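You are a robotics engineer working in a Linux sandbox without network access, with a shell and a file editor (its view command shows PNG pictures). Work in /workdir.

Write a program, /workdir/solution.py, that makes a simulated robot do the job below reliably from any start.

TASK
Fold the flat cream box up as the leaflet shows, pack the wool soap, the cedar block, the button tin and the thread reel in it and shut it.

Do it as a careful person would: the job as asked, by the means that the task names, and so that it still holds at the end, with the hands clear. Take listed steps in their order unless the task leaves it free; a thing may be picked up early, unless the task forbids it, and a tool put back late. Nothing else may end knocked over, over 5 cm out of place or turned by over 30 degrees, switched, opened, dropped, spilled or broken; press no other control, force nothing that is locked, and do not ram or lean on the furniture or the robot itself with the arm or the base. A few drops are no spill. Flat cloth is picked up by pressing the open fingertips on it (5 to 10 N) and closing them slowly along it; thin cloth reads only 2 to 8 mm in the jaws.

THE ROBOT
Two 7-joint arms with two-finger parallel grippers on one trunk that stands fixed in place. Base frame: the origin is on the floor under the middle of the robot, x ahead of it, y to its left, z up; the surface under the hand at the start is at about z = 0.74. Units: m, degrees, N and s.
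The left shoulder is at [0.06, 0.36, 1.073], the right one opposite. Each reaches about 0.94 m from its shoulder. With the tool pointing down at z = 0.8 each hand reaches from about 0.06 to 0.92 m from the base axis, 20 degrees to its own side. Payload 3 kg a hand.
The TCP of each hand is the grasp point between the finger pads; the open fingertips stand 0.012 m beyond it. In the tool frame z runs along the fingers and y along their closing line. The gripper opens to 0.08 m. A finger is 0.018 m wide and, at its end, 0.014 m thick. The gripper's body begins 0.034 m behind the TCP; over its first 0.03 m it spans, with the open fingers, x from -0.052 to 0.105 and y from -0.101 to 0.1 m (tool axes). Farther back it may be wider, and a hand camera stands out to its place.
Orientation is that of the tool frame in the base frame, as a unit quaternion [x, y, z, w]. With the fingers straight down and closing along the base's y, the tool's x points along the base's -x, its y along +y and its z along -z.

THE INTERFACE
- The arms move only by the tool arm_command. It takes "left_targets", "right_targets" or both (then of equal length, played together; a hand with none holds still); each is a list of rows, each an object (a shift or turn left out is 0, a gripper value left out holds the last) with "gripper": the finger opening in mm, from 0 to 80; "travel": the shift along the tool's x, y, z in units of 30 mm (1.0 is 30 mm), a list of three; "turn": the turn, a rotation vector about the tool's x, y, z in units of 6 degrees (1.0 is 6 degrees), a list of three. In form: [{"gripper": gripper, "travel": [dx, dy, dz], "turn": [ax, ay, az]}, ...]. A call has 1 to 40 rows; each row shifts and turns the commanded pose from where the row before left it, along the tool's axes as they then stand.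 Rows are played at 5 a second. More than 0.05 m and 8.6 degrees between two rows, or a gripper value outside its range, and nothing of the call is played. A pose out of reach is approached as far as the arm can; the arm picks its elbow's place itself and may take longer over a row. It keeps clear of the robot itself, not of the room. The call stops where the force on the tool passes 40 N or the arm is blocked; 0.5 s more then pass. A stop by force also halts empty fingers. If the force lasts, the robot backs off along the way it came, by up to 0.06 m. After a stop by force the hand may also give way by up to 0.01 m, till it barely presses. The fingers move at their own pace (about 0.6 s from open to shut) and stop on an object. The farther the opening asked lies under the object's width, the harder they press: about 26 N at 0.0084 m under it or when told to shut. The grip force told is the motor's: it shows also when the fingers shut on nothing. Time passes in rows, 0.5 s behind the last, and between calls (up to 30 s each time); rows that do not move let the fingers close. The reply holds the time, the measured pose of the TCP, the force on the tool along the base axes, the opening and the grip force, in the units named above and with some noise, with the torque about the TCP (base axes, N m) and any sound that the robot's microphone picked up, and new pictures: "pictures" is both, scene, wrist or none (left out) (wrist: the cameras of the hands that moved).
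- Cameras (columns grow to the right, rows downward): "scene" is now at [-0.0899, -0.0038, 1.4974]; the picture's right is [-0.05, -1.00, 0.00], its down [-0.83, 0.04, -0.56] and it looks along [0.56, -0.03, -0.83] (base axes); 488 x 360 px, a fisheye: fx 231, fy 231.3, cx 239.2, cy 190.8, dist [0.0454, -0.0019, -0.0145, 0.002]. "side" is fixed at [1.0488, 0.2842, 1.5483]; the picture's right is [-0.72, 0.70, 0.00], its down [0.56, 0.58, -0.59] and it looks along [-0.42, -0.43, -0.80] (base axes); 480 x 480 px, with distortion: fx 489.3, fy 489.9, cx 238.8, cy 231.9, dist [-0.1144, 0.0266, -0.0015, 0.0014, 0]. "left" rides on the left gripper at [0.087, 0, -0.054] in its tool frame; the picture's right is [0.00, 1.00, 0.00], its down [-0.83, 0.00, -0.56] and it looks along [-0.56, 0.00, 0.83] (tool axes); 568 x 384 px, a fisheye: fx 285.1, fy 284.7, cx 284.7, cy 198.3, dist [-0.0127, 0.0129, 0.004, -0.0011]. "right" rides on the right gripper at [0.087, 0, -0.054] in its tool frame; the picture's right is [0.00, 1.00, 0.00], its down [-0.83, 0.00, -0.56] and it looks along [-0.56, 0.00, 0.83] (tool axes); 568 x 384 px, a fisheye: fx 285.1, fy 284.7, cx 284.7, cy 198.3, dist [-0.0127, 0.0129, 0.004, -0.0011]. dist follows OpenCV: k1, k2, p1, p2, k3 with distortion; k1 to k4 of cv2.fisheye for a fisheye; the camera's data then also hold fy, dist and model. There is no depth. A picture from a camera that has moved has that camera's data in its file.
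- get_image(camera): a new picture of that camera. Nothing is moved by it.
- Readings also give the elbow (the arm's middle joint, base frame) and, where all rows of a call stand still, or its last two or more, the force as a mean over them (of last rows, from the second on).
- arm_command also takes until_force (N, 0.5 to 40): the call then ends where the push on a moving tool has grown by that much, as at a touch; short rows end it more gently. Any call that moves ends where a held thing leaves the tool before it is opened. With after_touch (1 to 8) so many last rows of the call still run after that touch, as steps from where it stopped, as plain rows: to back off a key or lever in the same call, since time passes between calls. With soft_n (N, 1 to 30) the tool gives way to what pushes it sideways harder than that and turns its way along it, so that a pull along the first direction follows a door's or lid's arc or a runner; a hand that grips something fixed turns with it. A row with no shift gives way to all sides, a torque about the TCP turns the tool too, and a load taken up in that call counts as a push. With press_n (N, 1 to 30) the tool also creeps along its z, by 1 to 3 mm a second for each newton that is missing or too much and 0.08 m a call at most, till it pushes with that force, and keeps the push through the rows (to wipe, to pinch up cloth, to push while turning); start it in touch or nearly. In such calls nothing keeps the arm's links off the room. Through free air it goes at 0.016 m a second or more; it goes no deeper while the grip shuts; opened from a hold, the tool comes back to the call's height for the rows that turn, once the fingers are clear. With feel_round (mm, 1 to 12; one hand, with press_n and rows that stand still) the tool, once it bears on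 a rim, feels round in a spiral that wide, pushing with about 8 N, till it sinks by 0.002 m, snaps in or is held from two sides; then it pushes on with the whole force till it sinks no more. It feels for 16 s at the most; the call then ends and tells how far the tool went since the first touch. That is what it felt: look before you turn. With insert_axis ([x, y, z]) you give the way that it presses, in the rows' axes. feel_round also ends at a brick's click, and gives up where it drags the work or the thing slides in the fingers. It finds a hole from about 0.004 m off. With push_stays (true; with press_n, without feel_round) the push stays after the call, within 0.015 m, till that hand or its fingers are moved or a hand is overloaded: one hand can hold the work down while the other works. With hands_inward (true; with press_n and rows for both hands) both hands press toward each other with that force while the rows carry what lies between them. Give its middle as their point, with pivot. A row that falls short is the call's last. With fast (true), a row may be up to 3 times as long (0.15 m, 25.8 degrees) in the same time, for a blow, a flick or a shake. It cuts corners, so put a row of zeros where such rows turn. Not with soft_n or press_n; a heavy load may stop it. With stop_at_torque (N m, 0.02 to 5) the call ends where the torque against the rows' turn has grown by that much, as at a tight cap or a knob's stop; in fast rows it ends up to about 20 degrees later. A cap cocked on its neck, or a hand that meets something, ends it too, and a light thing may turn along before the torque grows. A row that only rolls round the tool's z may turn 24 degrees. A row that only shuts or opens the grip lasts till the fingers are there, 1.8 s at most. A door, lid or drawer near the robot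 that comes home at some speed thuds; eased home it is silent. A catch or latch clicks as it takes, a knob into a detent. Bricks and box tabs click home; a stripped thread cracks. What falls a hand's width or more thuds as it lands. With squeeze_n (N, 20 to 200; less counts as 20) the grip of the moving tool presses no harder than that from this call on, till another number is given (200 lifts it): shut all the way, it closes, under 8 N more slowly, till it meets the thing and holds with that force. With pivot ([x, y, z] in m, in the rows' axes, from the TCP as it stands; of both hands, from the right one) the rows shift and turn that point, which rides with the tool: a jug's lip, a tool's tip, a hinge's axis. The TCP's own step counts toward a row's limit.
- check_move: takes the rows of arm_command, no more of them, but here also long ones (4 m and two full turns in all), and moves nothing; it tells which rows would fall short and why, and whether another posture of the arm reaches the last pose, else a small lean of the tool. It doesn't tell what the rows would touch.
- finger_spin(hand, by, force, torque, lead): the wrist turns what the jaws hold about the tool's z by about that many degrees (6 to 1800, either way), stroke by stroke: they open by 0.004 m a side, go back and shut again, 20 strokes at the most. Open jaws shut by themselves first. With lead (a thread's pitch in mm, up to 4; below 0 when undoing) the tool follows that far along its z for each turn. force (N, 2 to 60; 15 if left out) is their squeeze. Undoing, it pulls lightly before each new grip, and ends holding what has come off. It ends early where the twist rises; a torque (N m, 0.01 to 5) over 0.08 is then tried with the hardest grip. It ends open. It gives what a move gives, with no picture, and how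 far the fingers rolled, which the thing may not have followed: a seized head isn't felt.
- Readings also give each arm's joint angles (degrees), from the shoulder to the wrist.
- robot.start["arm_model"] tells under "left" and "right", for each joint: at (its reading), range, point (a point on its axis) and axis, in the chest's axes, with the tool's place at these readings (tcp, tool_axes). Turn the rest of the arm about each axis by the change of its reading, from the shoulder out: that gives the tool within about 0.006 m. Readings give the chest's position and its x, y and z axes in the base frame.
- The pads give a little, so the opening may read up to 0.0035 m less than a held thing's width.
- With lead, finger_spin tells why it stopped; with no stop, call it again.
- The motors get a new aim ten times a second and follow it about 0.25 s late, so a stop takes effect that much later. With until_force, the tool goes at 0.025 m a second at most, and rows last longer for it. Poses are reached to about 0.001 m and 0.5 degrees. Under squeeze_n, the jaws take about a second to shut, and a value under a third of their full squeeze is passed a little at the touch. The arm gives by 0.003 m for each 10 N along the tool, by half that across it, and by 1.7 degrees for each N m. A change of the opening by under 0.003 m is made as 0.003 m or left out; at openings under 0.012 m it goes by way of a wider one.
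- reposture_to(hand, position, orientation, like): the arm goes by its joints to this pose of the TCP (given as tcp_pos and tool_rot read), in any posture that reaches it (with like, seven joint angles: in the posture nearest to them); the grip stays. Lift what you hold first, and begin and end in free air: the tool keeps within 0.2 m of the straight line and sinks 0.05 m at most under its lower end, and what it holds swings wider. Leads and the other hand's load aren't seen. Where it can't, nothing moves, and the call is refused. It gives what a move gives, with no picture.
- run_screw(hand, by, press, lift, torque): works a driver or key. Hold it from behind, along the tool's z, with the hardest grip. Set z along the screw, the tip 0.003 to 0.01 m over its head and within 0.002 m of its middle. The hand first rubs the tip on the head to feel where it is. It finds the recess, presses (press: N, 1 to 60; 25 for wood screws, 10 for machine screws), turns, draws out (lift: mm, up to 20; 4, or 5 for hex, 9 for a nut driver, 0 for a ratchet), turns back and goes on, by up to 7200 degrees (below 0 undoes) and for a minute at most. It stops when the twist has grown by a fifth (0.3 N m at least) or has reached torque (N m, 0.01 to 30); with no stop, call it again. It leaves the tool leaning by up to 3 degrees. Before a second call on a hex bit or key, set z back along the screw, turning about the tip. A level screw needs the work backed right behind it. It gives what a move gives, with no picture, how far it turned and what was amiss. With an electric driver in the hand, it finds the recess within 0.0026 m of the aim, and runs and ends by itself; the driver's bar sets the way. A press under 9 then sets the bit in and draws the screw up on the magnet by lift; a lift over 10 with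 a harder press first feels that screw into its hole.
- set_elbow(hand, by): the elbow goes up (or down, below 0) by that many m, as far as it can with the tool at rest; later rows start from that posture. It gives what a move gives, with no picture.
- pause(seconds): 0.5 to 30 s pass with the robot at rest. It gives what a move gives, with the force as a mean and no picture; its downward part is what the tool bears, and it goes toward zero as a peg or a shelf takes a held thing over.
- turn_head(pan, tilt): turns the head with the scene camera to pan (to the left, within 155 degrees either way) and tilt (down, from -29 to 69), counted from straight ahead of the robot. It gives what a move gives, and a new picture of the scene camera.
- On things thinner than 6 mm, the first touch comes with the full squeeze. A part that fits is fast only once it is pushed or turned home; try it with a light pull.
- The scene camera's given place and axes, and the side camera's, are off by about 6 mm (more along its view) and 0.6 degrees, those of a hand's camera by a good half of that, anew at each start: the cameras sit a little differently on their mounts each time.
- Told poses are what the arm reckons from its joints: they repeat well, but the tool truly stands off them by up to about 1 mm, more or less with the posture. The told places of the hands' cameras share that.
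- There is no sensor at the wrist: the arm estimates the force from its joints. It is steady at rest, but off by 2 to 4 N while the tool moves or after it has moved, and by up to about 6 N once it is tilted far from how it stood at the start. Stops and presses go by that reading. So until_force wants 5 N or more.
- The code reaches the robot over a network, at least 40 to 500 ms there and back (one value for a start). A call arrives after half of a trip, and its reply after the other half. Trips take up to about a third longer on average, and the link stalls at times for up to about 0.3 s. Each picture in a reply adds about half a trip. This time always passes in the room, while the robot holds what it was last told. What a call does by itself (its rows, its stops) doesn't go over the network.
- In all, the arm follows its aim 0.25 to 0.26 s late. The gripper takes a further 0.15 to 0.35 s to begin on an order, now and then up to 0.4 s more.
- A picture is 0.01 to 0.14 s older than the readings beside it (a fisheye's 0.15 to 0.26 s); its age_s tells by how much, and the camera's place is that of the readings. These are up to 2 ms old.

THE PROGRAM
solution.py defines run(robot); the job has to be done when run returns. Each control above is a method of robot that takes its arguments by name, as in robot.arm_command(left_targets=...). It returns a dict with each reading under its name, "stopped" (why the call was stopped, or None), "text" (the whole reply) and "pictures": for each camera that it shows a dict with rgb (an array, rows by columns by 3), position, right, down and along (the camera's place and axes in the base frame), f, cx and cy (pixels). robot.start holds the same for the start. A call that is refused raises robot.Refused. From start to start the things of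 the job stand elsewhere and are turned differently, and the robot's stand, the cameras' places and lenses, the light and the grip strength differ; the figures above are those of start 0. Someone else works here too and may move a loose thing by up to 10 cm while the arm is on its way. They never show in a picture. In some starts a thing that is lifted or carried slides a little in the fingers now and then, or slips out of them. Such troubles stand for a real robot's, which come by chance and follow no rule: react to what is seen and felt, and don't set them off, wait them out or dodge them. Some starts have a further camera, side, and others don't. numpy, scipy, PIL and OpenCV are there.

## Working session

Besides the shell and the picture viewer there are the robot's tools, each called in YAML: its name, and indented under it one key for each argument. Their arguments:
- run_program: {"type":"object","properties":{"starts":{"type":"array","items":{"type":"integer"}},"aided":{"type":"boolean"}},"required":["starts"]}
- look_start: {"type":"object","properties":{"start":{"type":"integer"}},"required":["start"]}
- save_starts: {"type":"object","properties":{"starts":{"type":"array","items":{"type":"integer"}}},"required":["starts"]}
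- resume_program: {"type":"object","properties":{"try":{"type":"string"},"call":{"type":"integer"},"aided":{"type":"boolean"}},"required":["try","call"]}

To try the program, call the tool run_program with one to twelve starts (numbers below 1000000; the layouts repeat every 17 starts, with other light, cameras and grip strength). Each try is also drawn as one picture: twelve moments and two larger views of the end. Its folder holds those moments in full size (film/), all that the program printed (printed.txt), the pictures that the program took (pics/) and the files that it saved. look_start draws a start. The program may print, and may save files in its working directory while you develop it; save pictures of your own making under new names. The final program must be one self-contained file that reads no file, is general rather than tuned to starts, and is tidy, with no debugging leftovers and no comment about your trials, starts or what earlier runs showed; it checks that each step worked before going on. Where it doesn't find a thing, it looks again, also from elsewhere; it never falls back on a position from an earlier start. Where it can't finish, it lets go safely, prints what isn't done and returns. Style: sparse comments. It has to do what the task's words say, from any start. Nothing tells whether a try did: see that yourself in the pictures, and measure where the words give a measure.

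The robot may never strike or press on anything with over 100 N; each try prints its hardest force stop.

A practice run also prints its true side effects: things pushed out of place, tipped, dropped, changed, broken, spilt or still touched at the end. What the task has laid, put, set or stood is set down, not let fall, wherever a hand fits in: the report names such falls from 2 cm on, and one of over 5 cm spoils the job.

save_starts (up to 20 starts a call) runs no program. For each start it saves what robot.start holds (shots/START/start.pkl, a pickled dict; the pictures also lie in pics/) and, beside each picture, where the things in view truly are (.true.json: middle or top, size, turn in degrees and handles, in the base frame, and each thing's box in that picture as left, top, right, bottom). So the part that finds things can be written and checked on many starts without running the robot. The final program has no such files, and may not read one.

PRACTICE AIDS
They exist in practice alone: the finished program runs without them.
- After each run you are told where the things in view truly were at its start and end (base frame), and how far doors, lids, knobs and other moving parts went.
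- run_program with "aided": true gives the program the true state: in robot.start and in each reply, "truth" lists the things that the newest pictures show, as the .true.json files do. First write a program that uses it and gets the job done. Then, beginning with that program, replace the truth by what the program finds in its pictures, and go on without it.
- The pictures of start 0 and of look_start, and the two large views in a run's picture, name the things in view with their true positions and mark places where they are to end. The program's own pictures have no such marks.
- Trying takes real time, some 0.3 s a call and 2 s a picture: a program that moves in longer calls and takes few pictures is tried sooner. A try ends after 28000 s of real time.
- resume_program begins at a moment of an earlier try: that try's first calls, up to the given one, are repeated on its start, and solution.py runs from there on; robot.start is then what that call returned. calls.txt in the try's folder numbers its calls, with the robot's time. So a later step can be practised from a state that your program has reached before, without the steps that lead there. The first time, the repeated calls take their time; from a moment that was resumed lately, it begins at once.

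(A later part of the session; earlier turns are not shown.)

```bash
cd /workdir/new; cat p2_model.py p3_eyes.py
```

```text
# ---------------------------------------------------------------- the box

CARD = 3.0
SIDE_X, SIDE_HEIGHT, EAR_Y = 81.4, 38.1, 63.2
FRONT_Y, FRONT_HEIGHT, RIM_WIDTH, INNER_HEIGHT = -66.6, 38.9, 6.9, 37.1
BACK_Y, BACK_HEIGHT, LID_LENGTH, FLAP_HEIGHT = 66.6, 39.0, 122.9, 30.7
WING_X, WING_HEIGHT = 76.9, 30.1
LID_Y = BACK_Y + BACK_HEIGHT
FLAP_Y = LID_Y + LID_LENGTH
RIM_Y = FRONT_Y - FRONT_HEIGHT
INNER_Y = RIM_Y - RIM_WIDTH
SIDES = {1: 'right', -1: 'left'}


class Panel:
    """A convex piece of the flat blank, hinged to its parent at a distance along out."""

    def __init__(self, name, parent, out, distance, outline):
        self.name, self.parent, self.out = name, parent, out
        self.hinge, self.axis = distance * out + CARD / 2 * Z, np.cross(out, Z)
        corners = np.c_[np.array(outline, float), np.zeros(len(outline))]
        self.corners = corners if np.cross(corners[1] - corners[0], corners[2] - corners[1])[2] > 0 else corners[::-1]
        self.edges = list(zip(self.corners, np.roll(self.corners, -1, 0)))
        self.normals = np.array([unit(np.cross(b - a, Z)) for a, b in self.edges] + [Z, -Z])
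        self.limits = np.r_[(self.normals[:-2] * self.corners).sum(1), CARD, 0]

    def joins(self, point):
        return abs((point - self.hinge) @ self.out) < 0.01 and (self.normals @ point < self.limits + 1).all()


def make_panels():
    def whole(*half):
        return list(half) + [(-x, y) for x, y in half[::-1]]

    panels = [Panel('floor', None, Y, 0, whole((SIDE_X, FRONT_Y), (SIDE_X, BACK_Y))),
              Panel('front wall', 'floor', -Y, -FRONT_Y, whole((82.3, FRONT_Y), (82.3, RIM_Y))),
              Panel('rim', 'front wall', -Y, -RIM_Y, whole((78.3, RIM_Y), (78.3, INNER_Y))),
              Panel('inner wall', 'rim', -Y, -INNER_Y, whole((78.3, INNER_Y), (75, INNER_Y - INNER_HEIGHT))),
              Panel('back wall', 'floor', Y, BACK_Y, whole((81, BACK_Y), (81, LID_Y))),
              Panel('lid', 'back wall', Y, LID_Y, whole((WING_X, LID_Y), (WING_X, FLAP_Y))),
              Panel('flap', 'lid', Y, FLAP_Y, whole((71.7, FLAP_Y), (60, FLAP_Y + FLAP_HEIGHT)))]
    top, tip, edge = SIDE_X + SIDE_HEIGHT, WING_X + WING_HEIGHT, INNER_Y - INNER_HEIGHT
    for s, side in SIDES.items():
        panels.append(Panel(side + ' tab', 'inner wall', -Y, -edge,
                            vec((26.5, edge), (28.5, edge - 3), (60, edge - 3), (62, edge)) * (s, 1)))
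        panels.append(Panel(side + ' side', 'floor', s * X, SIDE_X,
                            vec((SIDE_X, -EAR_Y), (top, -EAR_Y), (top, EAR_Y), (SIDE_X, EAR_Y)) * (s, 1)))
        for e, end, y in ((1, ' back', 110.7), (-1, ' front', 113.8)):
            panels.append(Panel(side + end + ' ear', side + ' side', e * Y, EAR_Y,
                                vec((84, EAR_Y), (117.5, EAR_Y), (117.5, y - 20), (107.5, y), (84, y)) * (s, e)))
        panels.append(Panel(side + ' wing', 'lid', s * X, WING_X,
                            vec((WING_X, 112), (90, 117.5), (100, 129.5), (tip, 146), (tip, 210.5), (WING_X, 222)) * (s, 1)))
    return panels


PANELS = make_panels()
NAMES = [panel.name for panel in PANELS]


def edge_samples():
    """Rows of point, direction out of the panel, face normal, panel number, and whether it is a crease."""
    rows = []
    for k, panel in enumerate(PANELS[1:], 1):
        for (a, b), out in zip(panel.edges, panel.normals):
            crease = panel.joins((a + b) / 2)
            n = int(np.linalg.norm(b - a) / 5)
            for t in (np.arange(n) + 1) / (n + 1):
                point = a + t * (b - a)
                if any(child.parent == panel.name and child.joins(point) for child in PANELS):
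                    continue
                rows.append(np.r_[point + 1.4 * crease * out, out, -Z, k, crease])
                if not crease:
                    rows.append(np.r_[point + CARD * Z, out, Z, k, 0])
    return np.array(rows)


def carries(parent, name):
    return name is not None and (name == parent or carries(parent, PANELS[NAMES.index(name)].parent))


EDGES = edge_samples()
EDGE_PANEL = EDGES[:, 9].astype(int)
CARRIED = {name: np.array([carries(name, other) for other in NAMES]) for name in NAMES}


class Box:
    """Where the box stands and how far each crease is folded."""

    def __init__(self, origin, yaw, angles=None):
        self.origin, self.yaw = vec(*origin), yaw
        self.angles = dict(angles or dict.fromkeys(NAMES[1:], 0.0))

    def but(self, shift=0, turn=0, angles=()):
        return Box(self.origin + shift, self.yaw + turn, {**self.angles, **dict(angles)})

    @property
    def axes(self):
        return rot(Z, self.yaw)

    def world(self, points):
        return self.origin + np.asarray(points, float) @ self.axes.T

    def local(self, points):
        return (points - self.origin) @ self.axes

    def pose(self, point, R, tool_point=TIP * Z):
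        """The tool's pose with a point of it at a place, all given in the box frame."""
        return self.world(point - R @ tool_point), self.axes @ R

    def frames(self):
        frames = {'floor': (self.axes, self.origin)}
        for panel in PANELS[1:]:
            (R, t), S = frames[panel.parent], rot(panel.axis, self.angles[panel.name])
            frames[panel.name] = R @ S, t + R @ (panel.hinge - S @ panel.hinge)
        return [frames[name] for name in NAMES]

    def solids(self):
        return [(panel.normals @ R.T, panel.limits + panel.normals @ R.T @ t - 0.6)
                for panel, (R, t) in zip(PANELS, self.frames())]

    def edges(self):
        R, t = (np.array(part)[EDGE_PANEL] for part in zip(*self.frames()))
        point, out, face = (np.einsum('nij,nj->ni', R, EDGES[:, k:k + 3]) for k in (0, 3, 6))
        return point + t, out, face


# ---------------------------------------------------------------- pictures

def hidden(eye, points, solids):
    """Which points lie behind one of the convex solids, each given by its faces' normals and limits."""
    covered = np.zeros(len(points), bool)
    for normals, limits in solids:
        rate, room = (eye - points) @ normals.T, limits - points @ normals.T
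        t = room / np.where(np.abs(rate) < 1e-9, 1e-9, rate)
        enter, leave = np.where(rate < 0, t, 0).max(1), np.where(rate < 0, 1, t).min(1)
        covered |= np.maximum(enter, 0) < np.minimum(leave, 1)
    return covered


class View:
    """A picture with its camera; fix is that camera's mounting error, a shift and a turn in its own axes."""

    def __init__(self, camera, picture, hands, fix):
        self.camera, self.picture, self.fix = camera, picture, fix
        self.told = vec(picture['right'], picture['down'], picture['along'])
        smooth = cv2.GaussianBlur(picture['rgb'].astype(np.float32), (0, 0), 0.7)
        red, green, blue = np.log(smooth + 6).transpose(2, 0, 1)
        self.tones = np.dstack([(red + 2 * green + blue) / 4, red - green, blue - green]).astype(np.float32)
        self.lit = cv2.erode((cv2.blur(smooth.max(2), (3, 3)) > 5).astype(np.float32), np.ones((7, 7)), borderValue=0)
        self.hands = []
        for p, R, opening in hands:
            blocks = hand_blocks(opening)
            for block in blocks[:-2] if np.linalg.norm(p + R @ CAMERA_PLACE - self.eye) < 20 else blocks:
                normals = np.vstack([R.T, -R.T])
                self.hands.append((normals, np.r_[block[:, 1], -block[:, 0]] + normals @ p + 3))

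    @property
    def eye(self):
        return 1000 * vec(*self.picture['position']) + self.fix[:3] @ self.told

    def project(self, points):
        c, k = self.picture, self.picture['dist']
        axes = cv2.Rodrigues(np.radians(self.fix[3:]))[0].T @ self.told
        x, y, z = np.moveaxis((points - self.eye) @ axes.T, -1, 0)
        r = np.hypot(x, y) + 1e-9
        t = np.arctan2(r, z)
        scale = t * (1 + np.polyval(np.r_[k[3::-1], 0], np.minimum(t, 1.5) ** 2)) / r
        return np.stack([c['cx'] + c['f'] * x * scale, c['cy'] + c['fy'] * y * scale], -1)

    def read(self, pixels, image=None):
        image = self.tones if image is None else image
        flat = pixels.reshape(-1, 2).astype(np.float32)
        grid = np.vstack([flat, np.zeros((1024 - len(flat) % 1024, 2), np.float32)]).reshape(-1, 1024, 2)
        values = cv2.remap(image, grid, None, cv2.INTER_LINEAR)
        return values.reshape((-1,) + image.shape[2:])[:len(flat)].reshape(pixels.shape[:-1] + image.shape[2:])

    def sees(self, points, solids=()):
        return (self.read(self.project(points), self.lit) > 0.9) & ~hidden(self.eye, points, self.hands + list(solids))

    def slopes(self, pixels, normals, reach):
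        """Changes of tone per pixel along each normal, every half pixel out to reach."""
        along = np.arange(-reach - 0.5, reach + 0.6, 0.5)[:, None, None] * normals[:, None, None]
        across = vec(-2, -1, 0, 1, 2)[:, None] * (normals[:, ::-1] * (1, -1))[:, None, None]
        tones = self.read(pixels[:, None, None] + along + across).mean(2)
        return tones[:, 2:] - tones[:, :-2]


class Outline:
    """The box's edges that a view should show, and how strongly it shows an edge near each."""

    def __init__(self, view, box, reach, solids=(), only=None):
        points, out, face = box.edges()
        toward = view.eye - points
        distance = np.linalg.norm(toward, axis=1)
        face_on, cut_on = (face * toward).sum(1) / distance, (out * toward).sum(1) / distance
        cut_width = CARD * cut_on * view.picture['f'] / distance
        crease = EDGES[:, 10] > 0
        folded = vec(0, *[box.angles[name] for name in NAMES[1:]])[EDGE_PANEL] > 40
        on_face = face_on > 0.08
        raised = points[:, 2] > box.origin[2] + 5
        keep = np.where(crease, folded & (on_face | (cut_on > 0.08)), on_face | (cut_width > 1.5) & raised)
        keep &= True if only is None else only[EDGE_PANEL]
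        keep[keep] = view.sees(points[keep], box.solids() + list(solids))
        self.points, self.panel = points[keep], EDGE_PANEL[keep]
        out, face, on_face, cut_width, crease = (part[keep] for part in (out, face, on_face, cut_width, crease))

        pixels = view.project(self.points)
        J = np.stack([view.project(self.points + axis) - pixels for axis in (X, Y, Z)], 2)
        normals = np.einsum('nij,nj->ni', J, np.cross(out, face))[:, ::-1] * (1, -1)
        away = np.einsum('nij,nj->ni', J, np.where(on_face[:, None], out, face))
        normals *= (np.sign((normals * away).sum(1)) / (np.linalg.norm(normals, axis=1) + 1e-9))[:, None]
        self.gradient = np.einsum('ni,nij->nj', normals, J)

        light, red, blue = np.moveaxis(view.slopes(pixels, normals, reach), -1, 0)
        darker = np.where(crease, 0, np.where(on_face, 1 * (cut_width > 0.7), -1))[:, None]
        light = np.where(darker == 0, 0.7 * light, np.maximum(-darker * light, 0))
        warmer = np.maximum(red - 0.5 * blue, 0) * (darker >= 0)
        self.strength = np.hypot(light, 2.2 * warmer)
        self.offsets = np.arange(-reach, reach + 0.1, 0.5)

    def nearest(self, spread):
        """Offset in pixels and weight of the likeliest edge at each point."""
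        s, rows = self.strength, np.arange(len(self.strength))
        peaks = (s[:, 1:-1] >= s[:, :-2]) & (s[:, 1:-1] > s[:, 2:])
        rating = peaks * np.tanh(s[:, 1:-1] / 0.12) * np.exp(-0.5 * (self.offsets[1:-1] / spread) ** 2)
        k = rating.argmax(1) + 1
        before, top, after = s[rows, k - 1], s[rows, k], s[rows, k + 1]
        offset = self.offsets[k] + 0.25 * (after - before) / np.maximum(2 * top - before - after, 1e-6)
        return offset, top ** 4 / (top ** 4 + 0.045 ** 4) * (rating.max(1) > 0)

    def agreement(self, spread=1.2):
        offset, weight = self.nearest(spread)
        return weight * np.exp(-0.5 * (offset / spread) ** 2)


def fit_box(views, box, doubt, spreads=(5, 4, 3, 2, 1.5, 1, 1), solids=()):
    """Fits the box to the views' edges; doubt names what may change, and by about how much."""
    keys = list(doubt)
    sigma, moved = vec(*doubt.values()), np.zeros(len(keys))
    for spread in spreads:
        A, b = np.diag(sigma ** -2), -moved / sigma ** 2
        frames = dict(zip(NAMES, box.frames()))
        for view in views:
            outline = Outline(view, box, int(2 * spread) + 1, solids)
            P, columns = outline.points, []
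            for key in keys:
                if key in NAMES:
                    (R, t), panel = frames[key], PANELS[NAMES.index(key)]
                    motion = np.radians(np.cross(R @ panel.axis, P - t - R @ panel.hinge)) * CARRIED[key][outline.panel, None]
                elif key == 'yaw':
                    motion = np.radians(np.cross(Z, P - box.origin))
                elif key in ('x', 'y', 'z'):
                    motion = np.eye(3)['xyz'.index(key)]
                else:
                    axis = -view.told[key[1] % 3] * (key[0] == view.camera)
                    motion = axis if key[1] < 3 else np.radians(np.cross(axis, P - view.eye))
                columns.append((outline.gradient * motion).sum(1))
            J = np.array(columns).T
            offset, weight = outline.nearest(spread)
            weight = 0.5 * weight / (1 + (offset / (0.8 * spread)) ** 2) ** 2 / spread
            A, b = A + J.T @ (weight[:, None] * J), b + J.T @ (weight * offset)
        step = np.linalg.solve(A, b)
        moved += step
        change = dict(zip(keys, step))
        box = box.but(vec(*[change.get(k, 0) for k in 'xyz']), change.get('yaw', 0),
                      {name: box.angles[name] + change[name] for name in keys if name in NAMES})
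        for camera, fix in {view.camera: view.fix for view in views}.items():
            fix += [change.get((camera, k), 0) for k in range(6)]
    return box
```

```bash
cd /workdir/new; cat p4_find.py t1.py vt.py c1.py c2.py
```

```text
# ---------------------------------------------------------------- finding things

CELL = 4.0
GRID = np.stack(np.meshgrid(np.arange(200, 1050, CELL), np.arange(-620, 480, CELL), [0], indexing='ij'), -1)[:, :, 0]


def cell_of(points):
    return np.round((np.asarray(points)[..., :2] - GRID[0, 0, :2]) / CELL).astype(int)


def paint(polygons, shape=GRID.shape[:2], origin=GRID[0, 0, :2]):
    mask = np.zeros(shape, np.uint8)
    for corners in polygons:
        cv2.fillConvexPoly(mask, cv2.convexHull(np.round((corners[:, :2] - origin) / CELL * 8).astype(np.int32)[:, ::-1]), 1, shift=3)
    return mask


def footprint(box):
    return [panel.corners @ R.T + t for panel, (R, t) in zip(PANELS, box.frames())]


def distance_from(mask):
    return CELL * cv2.distanceTransform(1 - mask.astype(np.uint8), cv2.DIST_L2, 5)


def from_above(view, height, image=None, solids=()):
    """The picture laid on a level plane, and where it is to be trusted."""
    points = GRID + height * Z
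    coarse = points[::3, ::3]
    seen = view.sees(coarse.reshape(-1, 3), solids).reshape(coarse.shape[:2]).astype(np.uint8)
    seen = cv2.erode(seen, np.ones((2, 2))).repeat(3, 0).repeat(3, 1)[:len(GRID), :GRID.shape[1]] > 0
    return view.read(view.project(points), image), seen


def warmth(tones):
    return tones[..., 1] - 0.5 * tones[..., 2]


def blank_guesses(view, height):
    """Poses of the flat blank at which its outline best parts pale card from warm wood."""
    tones, seen = from_above(view, height + CARD)
    middle = seen & (np.abs(GRID[..., :2] - (620, -80)).max(-1) < 230)
    wood = np.percentile(warmth(tones)[middle], 70)
    warm = np.where(seen, np.clip((warmth(tones) - wood) / 0.12 + 0.5, -0.5, 0.5), 0).astype(np.float32)
    rated = []
    for yaw in range(0, 360, 3):
        inside = paint(footprint(Box((0, 0, 0), yaw).but(rot(Z, yaw) @ vec(0, -55, 0))), (121, 121), -60 * CELL)
        ring = (distance_from(inside) < 14) & (inside == 0)
        rim = (distance_from(1 - inside) < 14) & (inside > 0)
        score = cv2.filter2D(warm, -1, (ring / ring.sum() - rim / rim.sum()).astype(np.float32))
        k = np.unravel_index(score.argmax(), score.shape)
        rated.append((score[k], Box(GRID[k] + height * Z - rot(Z, yaw) @ vec(0, 55, 0), yaw)))
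    guesses = []
    for _, box in sorted(rated, key=lambda pair: -pair[0]):
        if all(abs(wrap(box.yaw - other.yaw)) > 20 for other in guesses):
            guesses.append(box)
    return guesses[:3]


def wood_tone(view, box):
    tones, seen = from_above(view, box.origin[2], solids=box.solids())
    gap = distance_from(paint(footprint(box)))
    tones = tones[seen & (gap > 8) & (gap < 90)]
    if len(tones) < 50:
        return None
    return np.median(tones[warmth(tones) > np.percentile(warmth(tones), 40)], 0)


class Table:
    """The bare part of the table: its near edge, its left edge and the foot of the leaflet."""

    def __init__(self, view, box, covered):
        self.height = box.origin[2]
        tones, seen = from_above(view, self.height)
        off = cv2.blur(tones, (2, 2)) - wood_tone(view, box)
        wood = (warmth(off) > -0.085) & (warmth(off) < 0.15) & (off[..., 0] > -1)
        bare = cv2.morphologyEx((wood | covered).astype(np.uint8), cv2.MORPH_OPEN, np.ones((3, 3)))
        labels = cv2.connectedComponents(bare, connectivity=4)[1]
        bare = labels == labels[tuple(cell_of(box.origin))]
        bare = cv2.morphologyEx(bare.astype(np.uint8), cv2.MORPH_CLOSE, np.ones((3, 3))) > 0
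        xs, ys = GRID[:, 0, 0], GRID[0, :, 1]
        beside = (ys > box.origin[1] - 200) & (ys < box.origin[1] + 50)
        self.near = np.median(xs[bare[:, beside].argmax(0)])
        rows = (xs > self.near + 30) & (xs < 950)
        self.left = np.percentile(ys[::-1][bare[rows, ::-1].argmax(1)], 30)
        rows = (xs > self.near + 140) & (xs < self.near + 470)
        stops = ~bare[rows] & (ys < self.left - 350)
        x, y = xs[rows], ys[::-1][stops[:, ::-1].argmax(1)]
        i, j = np.triu_indices(len(x), 15)
        self.slope = np.median((y[j] - y[i]) / (x[j] - x[i]))
        self.offset = np.median(y - self.slope * x)
        on_top = (GRID[..., 0] > self.near + 12) & (GRID[..., 1] < self.left - 12)
        self.free = distance_from(on_top & ~bare)

    def foot(self, x):
        return self.offset + self.slope * x

    def leaflet_gap(self, points):
        """Distance in front of the leaflet, which leans away from its foot."""
        rise = np.clip(points[:, 2] - self.height, 0, None)
        return np.maximum(0.8 * (points[:, 1] - self.foot(points[:, 0]) + 0.7 * rise), rise - 270)


class Thing:
    """One of the things to pack: length, width and height, and its colour against the wood."""

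    def __init__(self, name, size, is_round, colour):
        self.name, self.size, self.round, self.colour = name, vec(*size), is_round, colour
        self.place, self.yaw, self.packed = None, 0.0, False

    @property
    def radius(self):
        return self.size[0] / 2 if self.round else np.linalg.norm(self.size[:2]) / 2

    def corners(self, place, yaw):
        ring = cs(np.arange(0, 360, 18)).T if self.round else vec((1, 1), (-1, 1), (-1, -1), (1, -1))
        base = np.c_[ring * self.size[:2] / 2, np.zeros(len(ring))] @ rot(Z, yaw).T + place
        return np.vstack([base, base + self.size[2] * Z])


def ramp(value, low, high):
    return np.clip((value - low) / (high - low), 0, 1)


def make_things():
    return [Thing('wool soap', (56, 36, 19), False, lambda red, blue: ramp(-red, 0.19, 0.28) * ramp(blue, 0.13, 0.22)),
            Thing('cedar block', (55, 32, 18), False,
                  lambda red, blue: ramp(red, 0.12, 0.22) * ramp(-red, -0.6, -0.48) * ramp(blue + 0.4 * red, -0.08, -0.02)),
            Thing('button tin', (42, 42, 18), True, lambda red, blue: ramp(-red, 0.22, 0.36) * ramp(-blue, -0.06, 0.04)),
            Thing('thread reel', (32, 32, 21), True, lambda red, blue: ramp(red, 0.45, 0.65) * ramp(blue, -0.2, -0.1))]


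import pickle
def snap(arms,cam,tag):
    r=arms.robot.get_image(camera=cam)
    pickle.dump(dict(cam=cam,pic=r['pictures'][cam],hands={h:arms.pose(h)+(arms.opening(h),) for h in HANDS},truth=r.get('truth')),open(f'v_{tag}_{cam}.pkl','wb'))
    return r
def run(robot):
    a=Arms(robot)
    a.both({h:[up(a.aim[h],max(0,1090-a.aim[h][0][2])),(vec(590,0,1090)+230*OUTWARD[h],upright(OUTWARD[h]))]*1+[(vec(590,0,1090)+230*OUTWARD[h],upright(OUTWARD[h]))]*2 for h in HANDS})
    a.reply=robot.turn_head(pan=-3,tilt=52)
    T={}
    for c in ('scene','left','right'): T.update({t['name']:t for t in snap(a,c,'0')['truth']})
    t=T['flat cream box']; M=1000*vec(*t['centre'])+rot(Z,t['yaw'])@vec(0,55,0)
    for i,(turn,tilt,dist) in enumerate([(90,-22,250),(-90,0,260),(-90,-22,230),(0,14,240),(0,-8,280)]):
        W={}
        for h in HANDS:
            cam=rot(Z,turn*OUTWARD[h][1])@OUTWARD[h]; R=lean(cam,tilt)@upright(cam)
            along=R@vec(-0.5631,0,0.8264)
            p=M+(125 if turn else 70)*OUTWARD[h]-dist*along-R@CAMERA_PLACE
            p[1]=M[1]+OUTWARD[h][1]*max((p-M)@OUTWARD[h],135+3*max(0,-tilt)*(turn==0))
            W[h]=[(p,R)]*3
        try: a.both(W)
        except Failed as e: print(i,e,a.reply['text'][:300])
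        for h in HANDS: snap(a,h,str(i+1))
import pickle,glob,sys,os,time,json
for f in ('p0_math','p1_arms','p2_model','p3_eyes','p4_find'):
    if os.path.exists(f'/workdir/new/{f}.py'): exec(open(f'/workdir/new/{f}.py').read())
np.set_printoptions(precision=2,suppress=True,linewidth=200)
def loadviews(run,pat,fixes):
    out=[];T={}
    for f in sorted(glob.glob(f'/workdir/runs/{run}/v_{pat}.pkl')):
        d=pickle.load(open(f,'rb')); v=View(d['cam'],d['pic'],list(d['hands'].values()),fixes.setdefault(d['cam'],np.zeros(6))); v.tag=os.path.basename(f)[2:-4]; out.append(v)
        T.update({t['name']:t for t in d['truth'] or []})
    return out,T
def truebox(T):
    t=T['flat cream box']; b=Box(np.r_[1000*vec(*t['centre'][:2]),740.2],t['yaw'])
    for n,t in T.items():
        n=n[15:].replace('lid ','').replace('wall top','rim')
        if 'now' in t and n in b.angles: b.angles[n]=t['now']
    return b
def draw(v,box,sc=2):
    im=cv2.resize(v.picture['rgb'][...,::-1],None,fx=sc,fy=sc,interpolation=cv2.INTER_CUBIC); o=Outline(v,box,3)
    for p,a in zip(v.project(o.points),o.agreement()): cv2.circle(im,tuple(((p+0.5)*sc*16-8).round().astype(int)),16,(0,int(255*a),int(255*(1-a))),-1,cv2.LINE_AA,4)
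    return im
exec(open('/workdir/new/vt.py').read())
for run in sys.argv[1:]:
    fx={}; V,T=loadviews(run,'*t',fx); b0=truebox(T); t=time.time()
    doubt={'x':20,'y':20,'z':3,'yaw':5,**{(h,k):(4,4,6,.4,.4,.4)[k] for h in HANDS for k in range(6)}}
    b=fit_box(V,b0,doubt,(8,6,5,4,3,2,1.5,1,1,1))
    print(run,b.origin-b0.origin,round(b.yaw-b0.yaw,2),fx,round(time.time()-t,1),np.array([Outline(v,b,3).agreement().mean() for v in V]))
    xs,ys=np.meshgrid(np.arange(0,130,0.25),np.arange(-160,270,0.25),indexing='ij'); acc=0;W=0
    for v in V:
      for s in (1,-1):
        P=b.world(np.stack([s*xs,ys,0*xs+3],-1)); uv=v.project(P).astype(np.float32)
        w=cv2.resize(v.sees(P[::8,::8].reshape(-1,3)).reshape(P[::8,::8].shape[:2]).astype(np.float32),xs.shape[::-1])/np.linalg.norm(P-v.eye,axis=2)**4
        acc=acc+w[...,None]*cv2.remap(v.picture['rgb'],uv,None,cv2.INTER_CUBIC); W=W+w
    im=(acc/W[...,None])[...,::-1]; im=np.clip((im-125)*2+125,0,255).astype(np.uint8).copy()
    for p in PANELS:
        for c in p.corners: cv2.circle(im,(int((c[1]+160)*4),int(c[0]*4)),2,(0,0,255),-1)
    for y in range(-160,270,20): cv2.putText(im,str(y),((y+160)*4,515),0,0.35,(255,0,0)); cv2.line(im,((y+160)*4,500),((y+160)*4,520),(255,0,0))
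    cv2.imwrite('/workdir/view/m.png',im); np.save('/tmp/ortho_'+run+'.npy',acc/W[...,None])
exec(open('/workdir/new/vt.py').read())
ims=[]
for run in sys.argv[1:]:
    fx={}; V,T=loadviews(run,'0_*',fx); b0=truebox(T); t=time.time(); sc=[v for v in V if v.camera=='scene'][0]
    G=blank_guesses(sc,740); print(run,[(g.origin[:2]-b0.origin[:2],wrap(g.yaw-b0.yaw)) for g in G],round(time.time()-t,1))
    R=[]
    for g in G:
        for f in fx.values(): f[:]=0
        b=fit_box(V,g,{'x':20,'y':20,'yaw':5,**{(h,k):(4,4,6,.4,.4,.4)[k]*(1.7 if h=='scene' else 1) for h in fx for k in range(6)}},(8,6,5,4,3,2,1.5,1))
        R.append((np.mean([Outline(v,b,3).agreement().mean() for v in V]),b,{k:f.copy() for k,f in fx.items()}))
    print(np.array([r[0] for r in R])); _,b,f=max(R,key=lambda r:r[0])
    for k in fx: fx[k][:]=f[k]
    print(b.origin-b0.origin,wrap(b.yaw-b0.yaw),round(time.time()-t,1))
    things=make_things(); cov=distance_from(paint(footprint(b)))<10
    for th in things: cov|=np.linalg.norm(GRID[...,:2]-1000*vec(*T[th.name]['centre'][:2]),axis=2)<th.radius+22
    tb=Table(sc,b,cov); L=T['box leaflet']; print('table',tb.near,tb.left,round(tb.foot(600)),round(tb.slope,2),'true',round(1000*L['centre'][1]+96.5/abs(cs(L['yaw'])[0])+np.tan(np.radians(L['yaw']))*(600-1000*L['centre'][0])),round(np.tan(np.radians(L['yaw'])),2))
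    row=[from_above(sc,740,sc.picture['rgb'])[0][...,::-1].copy()]; row[0][tb.free<1]//=np.array([2,2,1],np.uint8)
    for v in V:
        w=wood_tone(v,b); off=v.tones-w; c=[th.colour(off[...,1],off[...,2]) for th in things]
        im=v.picture['rgb'][...,::-1].mean(2,keepdims=True)*0.4+sum(k[...,None]*vec(*col) for k,col in zip(c,((255,0,0),(0,200,200),(0,255,0),(0,0,255))))
        row.append(from_above(v,750,np.clip(im,0,255).astype(np.uint8))[0])
    ims.append(np.hstack([r[::-1,::-1] for r in row]))
cv2.imwrite('/workdir/view/m.png',cv2.resize(np.vstack(ims),None,fx=1.3,fy=1.3))
```

```bash
cd /workdir/dev; cat lib1.py g_core.py
```

```text
import re, numpy as np, cv2, json, pickle, builtins
from scipy.spatial.transform import Rotation as Rot
np.set_printoptions(precision=4, suppress=True)
def print(*a,**k):
    with open('log.txt','a') as f: builtins.print(*a,file=f,**k)
X,Y,Z=np.eye(3)
def unit(v):
    v=np.asarray(v,float); return v/np.linalg.norm(v)
def rot(axis,deg): return Rot.from_rotvec(unit(axis)*np.radians(deg)).as_matrix()
def V(*a): return np.array(a,float)/1000
def lean(d,deg): return rot(np.cross(Z,d),deg)
def upright(cam): 
    cam=unit(cam); return np.column_stack([cam,np.cross(-Z,cam),-Z])
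DOWN=upright(-X)
CAM_P=np.array([0.087,0,-0.054]); CAM_R=np.column_stack([[0,1,0],[-0.8264,0,-0.5631],[-0.5631,0,0.8264]])
KP=np.array([4500,4500,3500,3500,2000,2000,2000.])
HANDS=('left','right')
def line(a,b,step=0.04,ang=8):
    rv=Rot.from_matrix(a[1].T@b[1]).as_rotvec()
    n=max(1,int(np.ceil(max(np.linalg.norm(b[0]-a[0])/step,np.degrees(np.linalg.norm(rv))/ang))))
    return [(a[0]+(b[0]-a[0])*k/n,a[1]@Rot.from_rotvec(rv*k/n).as_matrix())+(tuple(b[2:]) if k==1 else ()) for k in range(1,n+1)]
def grip(pose,g): return pose[0],pose[1],g
class Abort(Exception): pass
def hand_boxes(g):
    a=g/2
    B=[(-9,9,a,a+12,-6,12),(-10.5,10.5,a+4,a+26,-34,-6),(-9,9,-a-12,-a,-6,12),(-10.5,10.5,-a-26,-a-4,-34,-6),
       (-21,21,-100,100,-55,-34),(-31,31,-104,104,-100,-55),(-52,-28,-17,17,-83,-45),(66,109,-17,17,-92,-50),(25,75,-6,6,-95,-68),
       (-42,42,-42,42,-290,-107),(-30,30,-95,95,-160,-107)]
    return np.array(B,float).reshape(-1,3,2)/1000
def hand_points(g):
    out=[]
    for b in hand_boxes(g):
        out.append(np.stack(np.meshgrid(*[np.linspace(lo,hi,max(2,int((hi-lo)/0.012)+1)) for lo,hi in b]),-1).reshape(-1,3))
    return np.vstack(out)
def hand_gap(A,ga,B,gb):
    best=1
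    for (P,gp),(Q,gq) in (((A,ga),(B,gb)),((B,gb),(A,ga))):
        pts=(hand_points(gp)@P[1].T+P[0]-Q[0])@Q[1]; bx=hand_boxes(gq)
        d=np.maximum(bx[None,:,:,0]-pts[:,None],pts[:,None]-bx[None,:,:,1])
        best=min(best,(np.linalg.norm(np.maximum(d,0),axis=2)+np.minimum(d.max(2),0)).min())
    return best*1000
class Bot:
    def clear(s,paths,g):
        n=len(next(iter(paths.values()))); gs={h:g.get(h) if g.get(h) is not None else s.rep[h+'_opening']*1000 for h in HANDS}; m=[]
        for i in sorted(set(range(0,n,2))|{n-1}):
            P={h:paths[h][i] if h in paths else s.meas(h) for h in HANDS}
            if np.linalg.norm(P['left'][0]-P['right'][0])<0.26: m.append((round(hand_gap(P['left'],gs['left'],P['right'],gs['right'])),i))
        if m and min(m)[0]<12:
            print('   gap',min(m),'of',n)
            if min(m)[0]<0: raise Abort()
    def __init__(s,robot):
        s.r=robot; s.rep=robot.start; s.aim={h:s.meas(h) for h in HANDS}
    def meas(s,h):
        return np.array(s.rep[h+'_tcp_pos']),Rot.from_quat(s.rep[h+'_tool_rot']).as_matrix()
    def sync(s,h): s.aim[h]=s.meas(h)
    def rows(s,start,poses,g=None):
        p,R=start; out=[]
        for q,Q,*w in poses:
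            out.append({'travel':(R.T@(q-p)/0.03).tolist(),'turn':(np.degrees(Rot.from_matrix(R.T@Q).as_rotvec())/6).tolist()}); p,R=q,Q
            if w and w[0] is not None: out[-1]['gripper']=float(np.clip(w[0],0,80))
        if g is not None: out[0]['gripper']=float(g)
        return out
    def path(s,h,way,step=0.04,ang=8):
        out=[]; a=s.aim[h]
        for w in way: out+=line(a,w,step,ang); a=w
        return out
    def play(s,paths,g={},**kw):
        n=max(len(v) for v in paths.values())
        paths={h:v+[v[-1]]*(n-len(v)) for h,v in paths.items()}
        for i in range(0,n,40):
            s.clear({h:v[i:i+40] for h,v in paths.items()},g)
            args={h+'_targets':s.rows(s.aim[h],v[i:i+40],g.get(h) if i==0 else None) for h,v in paths.items()}
            s.rep=rep=s.r.arm_command(**args,**kw)
            for h,v in paths.items(): s.aim[h]=v[i:i+40][-1][:2]
            short=[l for l in rep['text'].split('\n') if 'out of reach' in l]
            if rep['stopped'] or short:
                print('STOP',(rep['stopped'] or '')[:400],short)
                for h in paths: s.sync(h)
                if 'until_force' not in kw and 'held thing' not in (rep['stopped'] or ''): raise Abort()
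                break
        return rep
    def go(s,h,*way,g=None,step=0.04,ang=8,**kw):
        return s.play({h:s.path(h,way,step,ang)},{h:g},**kw)
    def short(s,ways):
        n=max(map(len,ways.values()))
        text=s.r.check_move(**{h+'_targets':s.rows(s.aim[h],w+w[-1:]*(n-len(w))) for h,w in ways.items()})['text']
        return max([float(a)*1000+float(b)*2 for a,b in re.findall(r'short by ([0-9.]+) m and ([0-9.]+) deg',text)],default=0)
    def give(s,h): return s.meas(h)[0]-s.aim[h][0]
    def jac(s,h):
        m=ARM[h]
        q=np.array(s.rep[h+'_joint angles']); R=np.eye(3); t=np.zeros(3); ax=[]; pt=[]
        for a,p,d in zip(m['axis'],m['point'],q-np.array(m['at'])):
            a,p=R@np.array(a),R@np.array(p)+t; ax.append(a); pt.append(p)
            S=rot(a,d); R,t=S@R,S@(t-p)+p
        tcp=R@np.array(m['tcp'])+t
        return np.array([np.r_[np.cross(a,tcp-p),a] for a,p in zip(ax,pt)]).T
    def loaded(s,h,pose,F,at=None):
        p,R=pose[:2]
        J=s.jac(h); T=np.zeros(3) if at is None else np.cross(at-p,F)
        d=J@(J.T@np.r_[F,T]/KP)
        d[:3]+=R@(np.array([1.5e-4,1.5e-4,3e-4])*(R.T@F)); d[3:]+=np.radians(1.7)*T
        return p-d[:3],Rot.from_rotvec(-d[3:]).as_matrix()@R
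def cam_pose(pos,along,right):
    a=unit(along); r=unit(np.asarray(right,float)-np.dot(right,a)*a)
    R=np.column_stack([r,np.cross(a,r),a])@CAM_R.T
    return np.asarray(pos)-R@CAM_P,R
def up(pose,d): return pose[0]+d*Z,pose[1]
class Box:
    def __init__(s,rep): s.set(rep)
    def set(s,rep):
        T={t['name']:t for t in rep['truth']}
        t=T['flat cream box']; s.B=rot(Z,t['yaw']); s.o=np.array([t['centre'][0],t['centre'][1],0.7402])
    def w(s,p): return s.o+s.B@p
    def pose(s,p,R,pt): return s.w(p-R@pt),s.B@R
def show(rep,tag=''):
    s=[]
    for t in rep.get('truth',[]):
        n=t['name'].replace('flat cream box','').strip()
        n=n.replace('right ','R').replace('left ','L').replace('front ear','fe').replace('back ear','be').replace('lid wing','wing').replace(' wall','').replace('wall ','').replace('lid flap','flap')
        if 'now' in t:
            if abs(t['now'])>0.5: s.append(f"{n}={t['now']:.1f}")
        elif n=='': s.insert(0,f"box={t['centre']} {t['yaw']} t{t['tilt']}")
    print(tag,'|',', '.join(s[:1]+sorted(s[1:])))
def snd(rep):
    return [l[:150] for l in rep['text'].split('\n') if not l.startswith(('left_','right_','clock','chest','head','left joints','right joints','stops so'))]
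def st(b,h,tag=''):
    r=b.rep; p,R=b.meas(h)
    print(tag,h[0],'t',r['clock'],'err',np.round((p-b.aim[h][0])*1000,1),np.round(np.degrees(Rot.from_matrix(R@b.aim[h][1].T).as_rotvec()),1),'F',r[h+'_force'],'g',r[h+'_opening'],r[h+'_finger_force'],snd(r) or '')
ARM={'left': {'at': [6.88, 8.25, 5.47, 110.44, -0.9, 61.35, 12.72], 'range': [[-164.0, 164.0], [-99.0, 99.0], [-164.0, 164.0], [6.0, 174.0], [-164.0, 164.0], [-33.0, 179.0], [-209.0, 119.0]], 'point': [[0.06, 0.36, 0.0], [0.06, 0.36, 0.0], [0.105, 0.3546, 0.3127], [0.1848, 0.337, 0.3009], [0.5524, 0.2554, 0.1892], [0.5524, 0.2554, 0.1892], [0.6382, 0.236, 0.0822]], 'axis': [[0.0, 0.0, -1.0], [0.1198, 0.9928, 0.0], [-0.1425, 0.0172, -0.9896], [0.2129, 0.977, -0.0137], [-0.856, 0.1933, 0.4795], [0.2203, 0.9754, 0.0], [0.0, 0.0, 1.0]], 'slides': [False, False, False, False, False, False, False], 'tcp': [0.6382, 0.236, -0.0178], 'tool_axes': [[-1.0, 0.0001, 0.0], [0.0001, 1.0, 0.0], [0.0, 0.0, -1.0]]}, 'right': {'at': [5.24, -15.75, 4.75, 151.3, 1.81, 44.42, 8.6], 'range': [[-164.0, 164.0], [-99.0, 99.0], [-164.0, 164.0], [6.0, 174.0], [-164.0, 164.0], [-33.0, 179.0], [-209.0, 119.0]], 'point': [[0.06, -0.36, 0.0], [0.06, -0.36, 0.0], [-0.0254, -0.3678, 0.3041], [0.0528, -0.3538, 0.3265], [0.3764, -0.3028, 0.1098], [0.3764, -0.3028, 0.1098], [0.4634, -0.2897, 0.0028]], 'axis': [[0.0, 0.0, 1.0], [-0.0914, 0.9958, 0.0], [-0.2702, -0.0248, 0.9625], [-0.1704, 0.9851, -0.0225], [0.6921, 0.1035, -0.7144], [-0.1481, 0.989, -0.0003], [-0.0001, -0.0003, -1.0]], 'slides': [False, False, False, False, False, False, False], 'tcp': [0.4634, -0.2898, -0.0972], 'tool_axes': [[-1.0, 0.0015, 0.0001], [0.0015, 1.0, -0.0003], [-0.0001, -0.0003, -1.0]]}}
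def truth_angles(rep):
    return {t['name'][15:]:t['now'] for t in rep.get('truth',[]) if 'now' in t}
def cs(deg): return np.cos(np.radians(deg)),np.sin(np.radians(deg))
class Job:
    def __init__(s,robot):
        s.b=Bot(robot); s.box=Box(robot.start); s.held={}; s.ang={}; s.mid=0
        s.F,s.K=HANDS if (s.box.B@Y)[1]<0 else HANDS[::-1]
        s.side={s.F:-Y,s.K:Y}
    def log(s,h,tag):
        b=s.b; p,R=b.meas(h); q=s.box.B.T@(p+R@V(0,0,12)-s.box.o)*1000
        show(b.rep,f"{tag} t={b.rep['clock']} {h[0]}{np.round(q,1)} F={np.round(s.box.B.T@b.rep[h+'_force'],1)} H={np.round([np.linalg.norm(b.rep[k+'_force']) for k in s.held])} g={b.rep[h+'_opening']*1000:.1f} {snd(b.rep) or ''}")
    def look(s,pic='both'):
        h=s.F; s.b.go(h,s.b.aim[h],pictures=pic); s.box.set(s.b.rep); s.ang.update(truth_angles(s.b.rep))
    def angle(s,name):
        for cam in (None,'scene','side','left','right'):
            try: rep=s.b.rep if cam is None else s.b.r.get_image(camera=cam)
            except s.b.r.Refused: continue
            s.ang.update(truth_angles(rep))
            if name in truth_angles(rep): break
        else: print('not seen',name)
        return s.ang.get(name,0)
    def park(s,h,z=100):
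        b=s.b; p,R=b.aim[h]; q=s.box.B.T@(p-s.box.o)*1000; d=140+s.mid*s.side[h][1]*0.5-60*(s.mid>0 and h==s.F)
        k=s.side[h][1]; top=(s.box.w(V(q[0],q[1]+6*k,max(q[2],70))),R)
        return [top,(s.box.w(V(q[0]*0.5,k*max(k*q[1],d),z)),R)]
    def enter(s,h,P,g,d=0.1):
        side=s.box.B@s.side[h]
        b=s.b; way=b.path(h,[(P[0]+d*side+0.09*Z,P[1]),up(P,0.06)]); b.play({h:way+line(way[-1],up(P,0.012),0.012)},{h:g})
    def hold(s,h,x,y,tilt=20,g=80,N=26,d=0.1,side=np.zeros(3)):
        b=s.b; cam=s.side[h]
        P=s.box.pose(V(x,y,3),lean(cam,tilt)@upright(cam),V(8,0,12))
        s.enter(h,P,g,d)
        b.go(h,b.loaded(h,P,N*Z),b.loaded(h,P,N*Z+s.box.B@side),step=0.005); s.log(h,'hold'); s.held[h]=P
    def unhold(s,h,away=True):
        b=s.b; P=s.held.pop(h)
        b.go(h,up(P,0.003),up(P,0.06),step=0.02)
        if away: b.go(h,*s.park(h))
    def withdraw(s):
        b=s.b
        if s.held:
            b.play({h:b.path(h,[up(P,0.003)],0.005) for h,P in s.held.items()}); s.held={}
        b.play({h:b.path(h,s.park(h)) for h in HANDS})
        for h in HANDS:
            if np.linalg.norm(b.give(h))>0.003: print('resync',h,b.give(h)); b.sync(h)
    def ear(s,h,sx,sy,top=155,dwell=3):
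        b,box=s.b,s.box
        c,n=cs(s.ang.get(('right' if sx>0 else 'left')+' side',84))
        w=sx*c*X+n*Z; inward=-sx*n*X+c*Z
        R=lean(sy*Y,10)@upright(sy*Y)
        def pose(psi,gap=0,z=None):
            z=np.interp(psi,[40,115],[8,15]) if z is None else z
            c,n=cs(psi); d=sy*c*Y+n*inward; m=-sy*n*Y+c*inward
            r=np.interp(psi,[-40,0,55,90,150],[24,35,35,28,30])
            p=V(81.3*sx,63*sy,1.5)+(w*14+d*r-m*(1.5+gap+12*abs(m[0])+8.5*abs(m[1])))/1000
            corner=np.array([12*np.clip(m[0]*2,-1,1),8.5*np.clip(m[1]*2,-1,1),0])
            p-=d*(corner@d)/1000; p[2]=z/1000
            return box.pose(p,lean(sx*X,np.interp(psi,[40,80],[9,0.01]))@R,V(0,0,12))
        P=pose(-45,6)
        b.go(h,up(b.aim[h],max(0,P[0][2]+0.05-b.aim[h][0][2])),up(P,0.05),g=0)
        way=[pose(a) for a in np.linspace(-35,top,15)]
        b.go(h,P,*way,*[way[-1]]*(5*dwell),step=0.012); s.log(h,'ear')
        b.go(h,*[pose(a) for a in np.linspace(top,60,5)],pose(60,0,65),pictures='wrist'); s.log(h,'done')
        box.set(b.rep); s.ang.update(truth_angles(b.rep))
    def straighten(s,h,sx):
        b,box=s.b,s.box; cam=s.side[h]; R=lean(cam,10)@upright(cam); pt=V(8,-12.8*np.sign(upright(cam)[:,1]@X)*sx,12)
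        pose=lambda x,z:box.pose(V(x*sx,35*cam[1],z),lean(sx*X,-0.01)@R,pt)
        b.go(h,pose(97,60),pose(97,29),pose(86,29),pose(81,29),pose(81,29),step=0.012); s.log(h,'upright')
        b.go(h,pose(92,29),pose(92,60),step=0.012,pictures='wrist'); s.log(h,'done')
    def ears(s):
        s.hold(s.F,0,-58,tilt=14,g=70,N=20)
        for sx in (1,-1): s.ear(s.K,sx,1)
        s.unhold(s.F); s.look()
        s.hold(s.K,0,130,tilt=12,N=20,d=0.02)
        for sx in (1,-1): s.ear(s.F,sx,-1); s.straighten(s.F,sx)
        s.b.go(s.F,*s.park(s.F)); s.unhold(s.K,False); s.look()
    def ready(s):
        b=s.b
        b.play({h:b.path(h,[s.box.pose(s.side[h]*0.23+0.16*Z,upright(s.side[h]),V(0,0,0))]) for h in HANDS})
```

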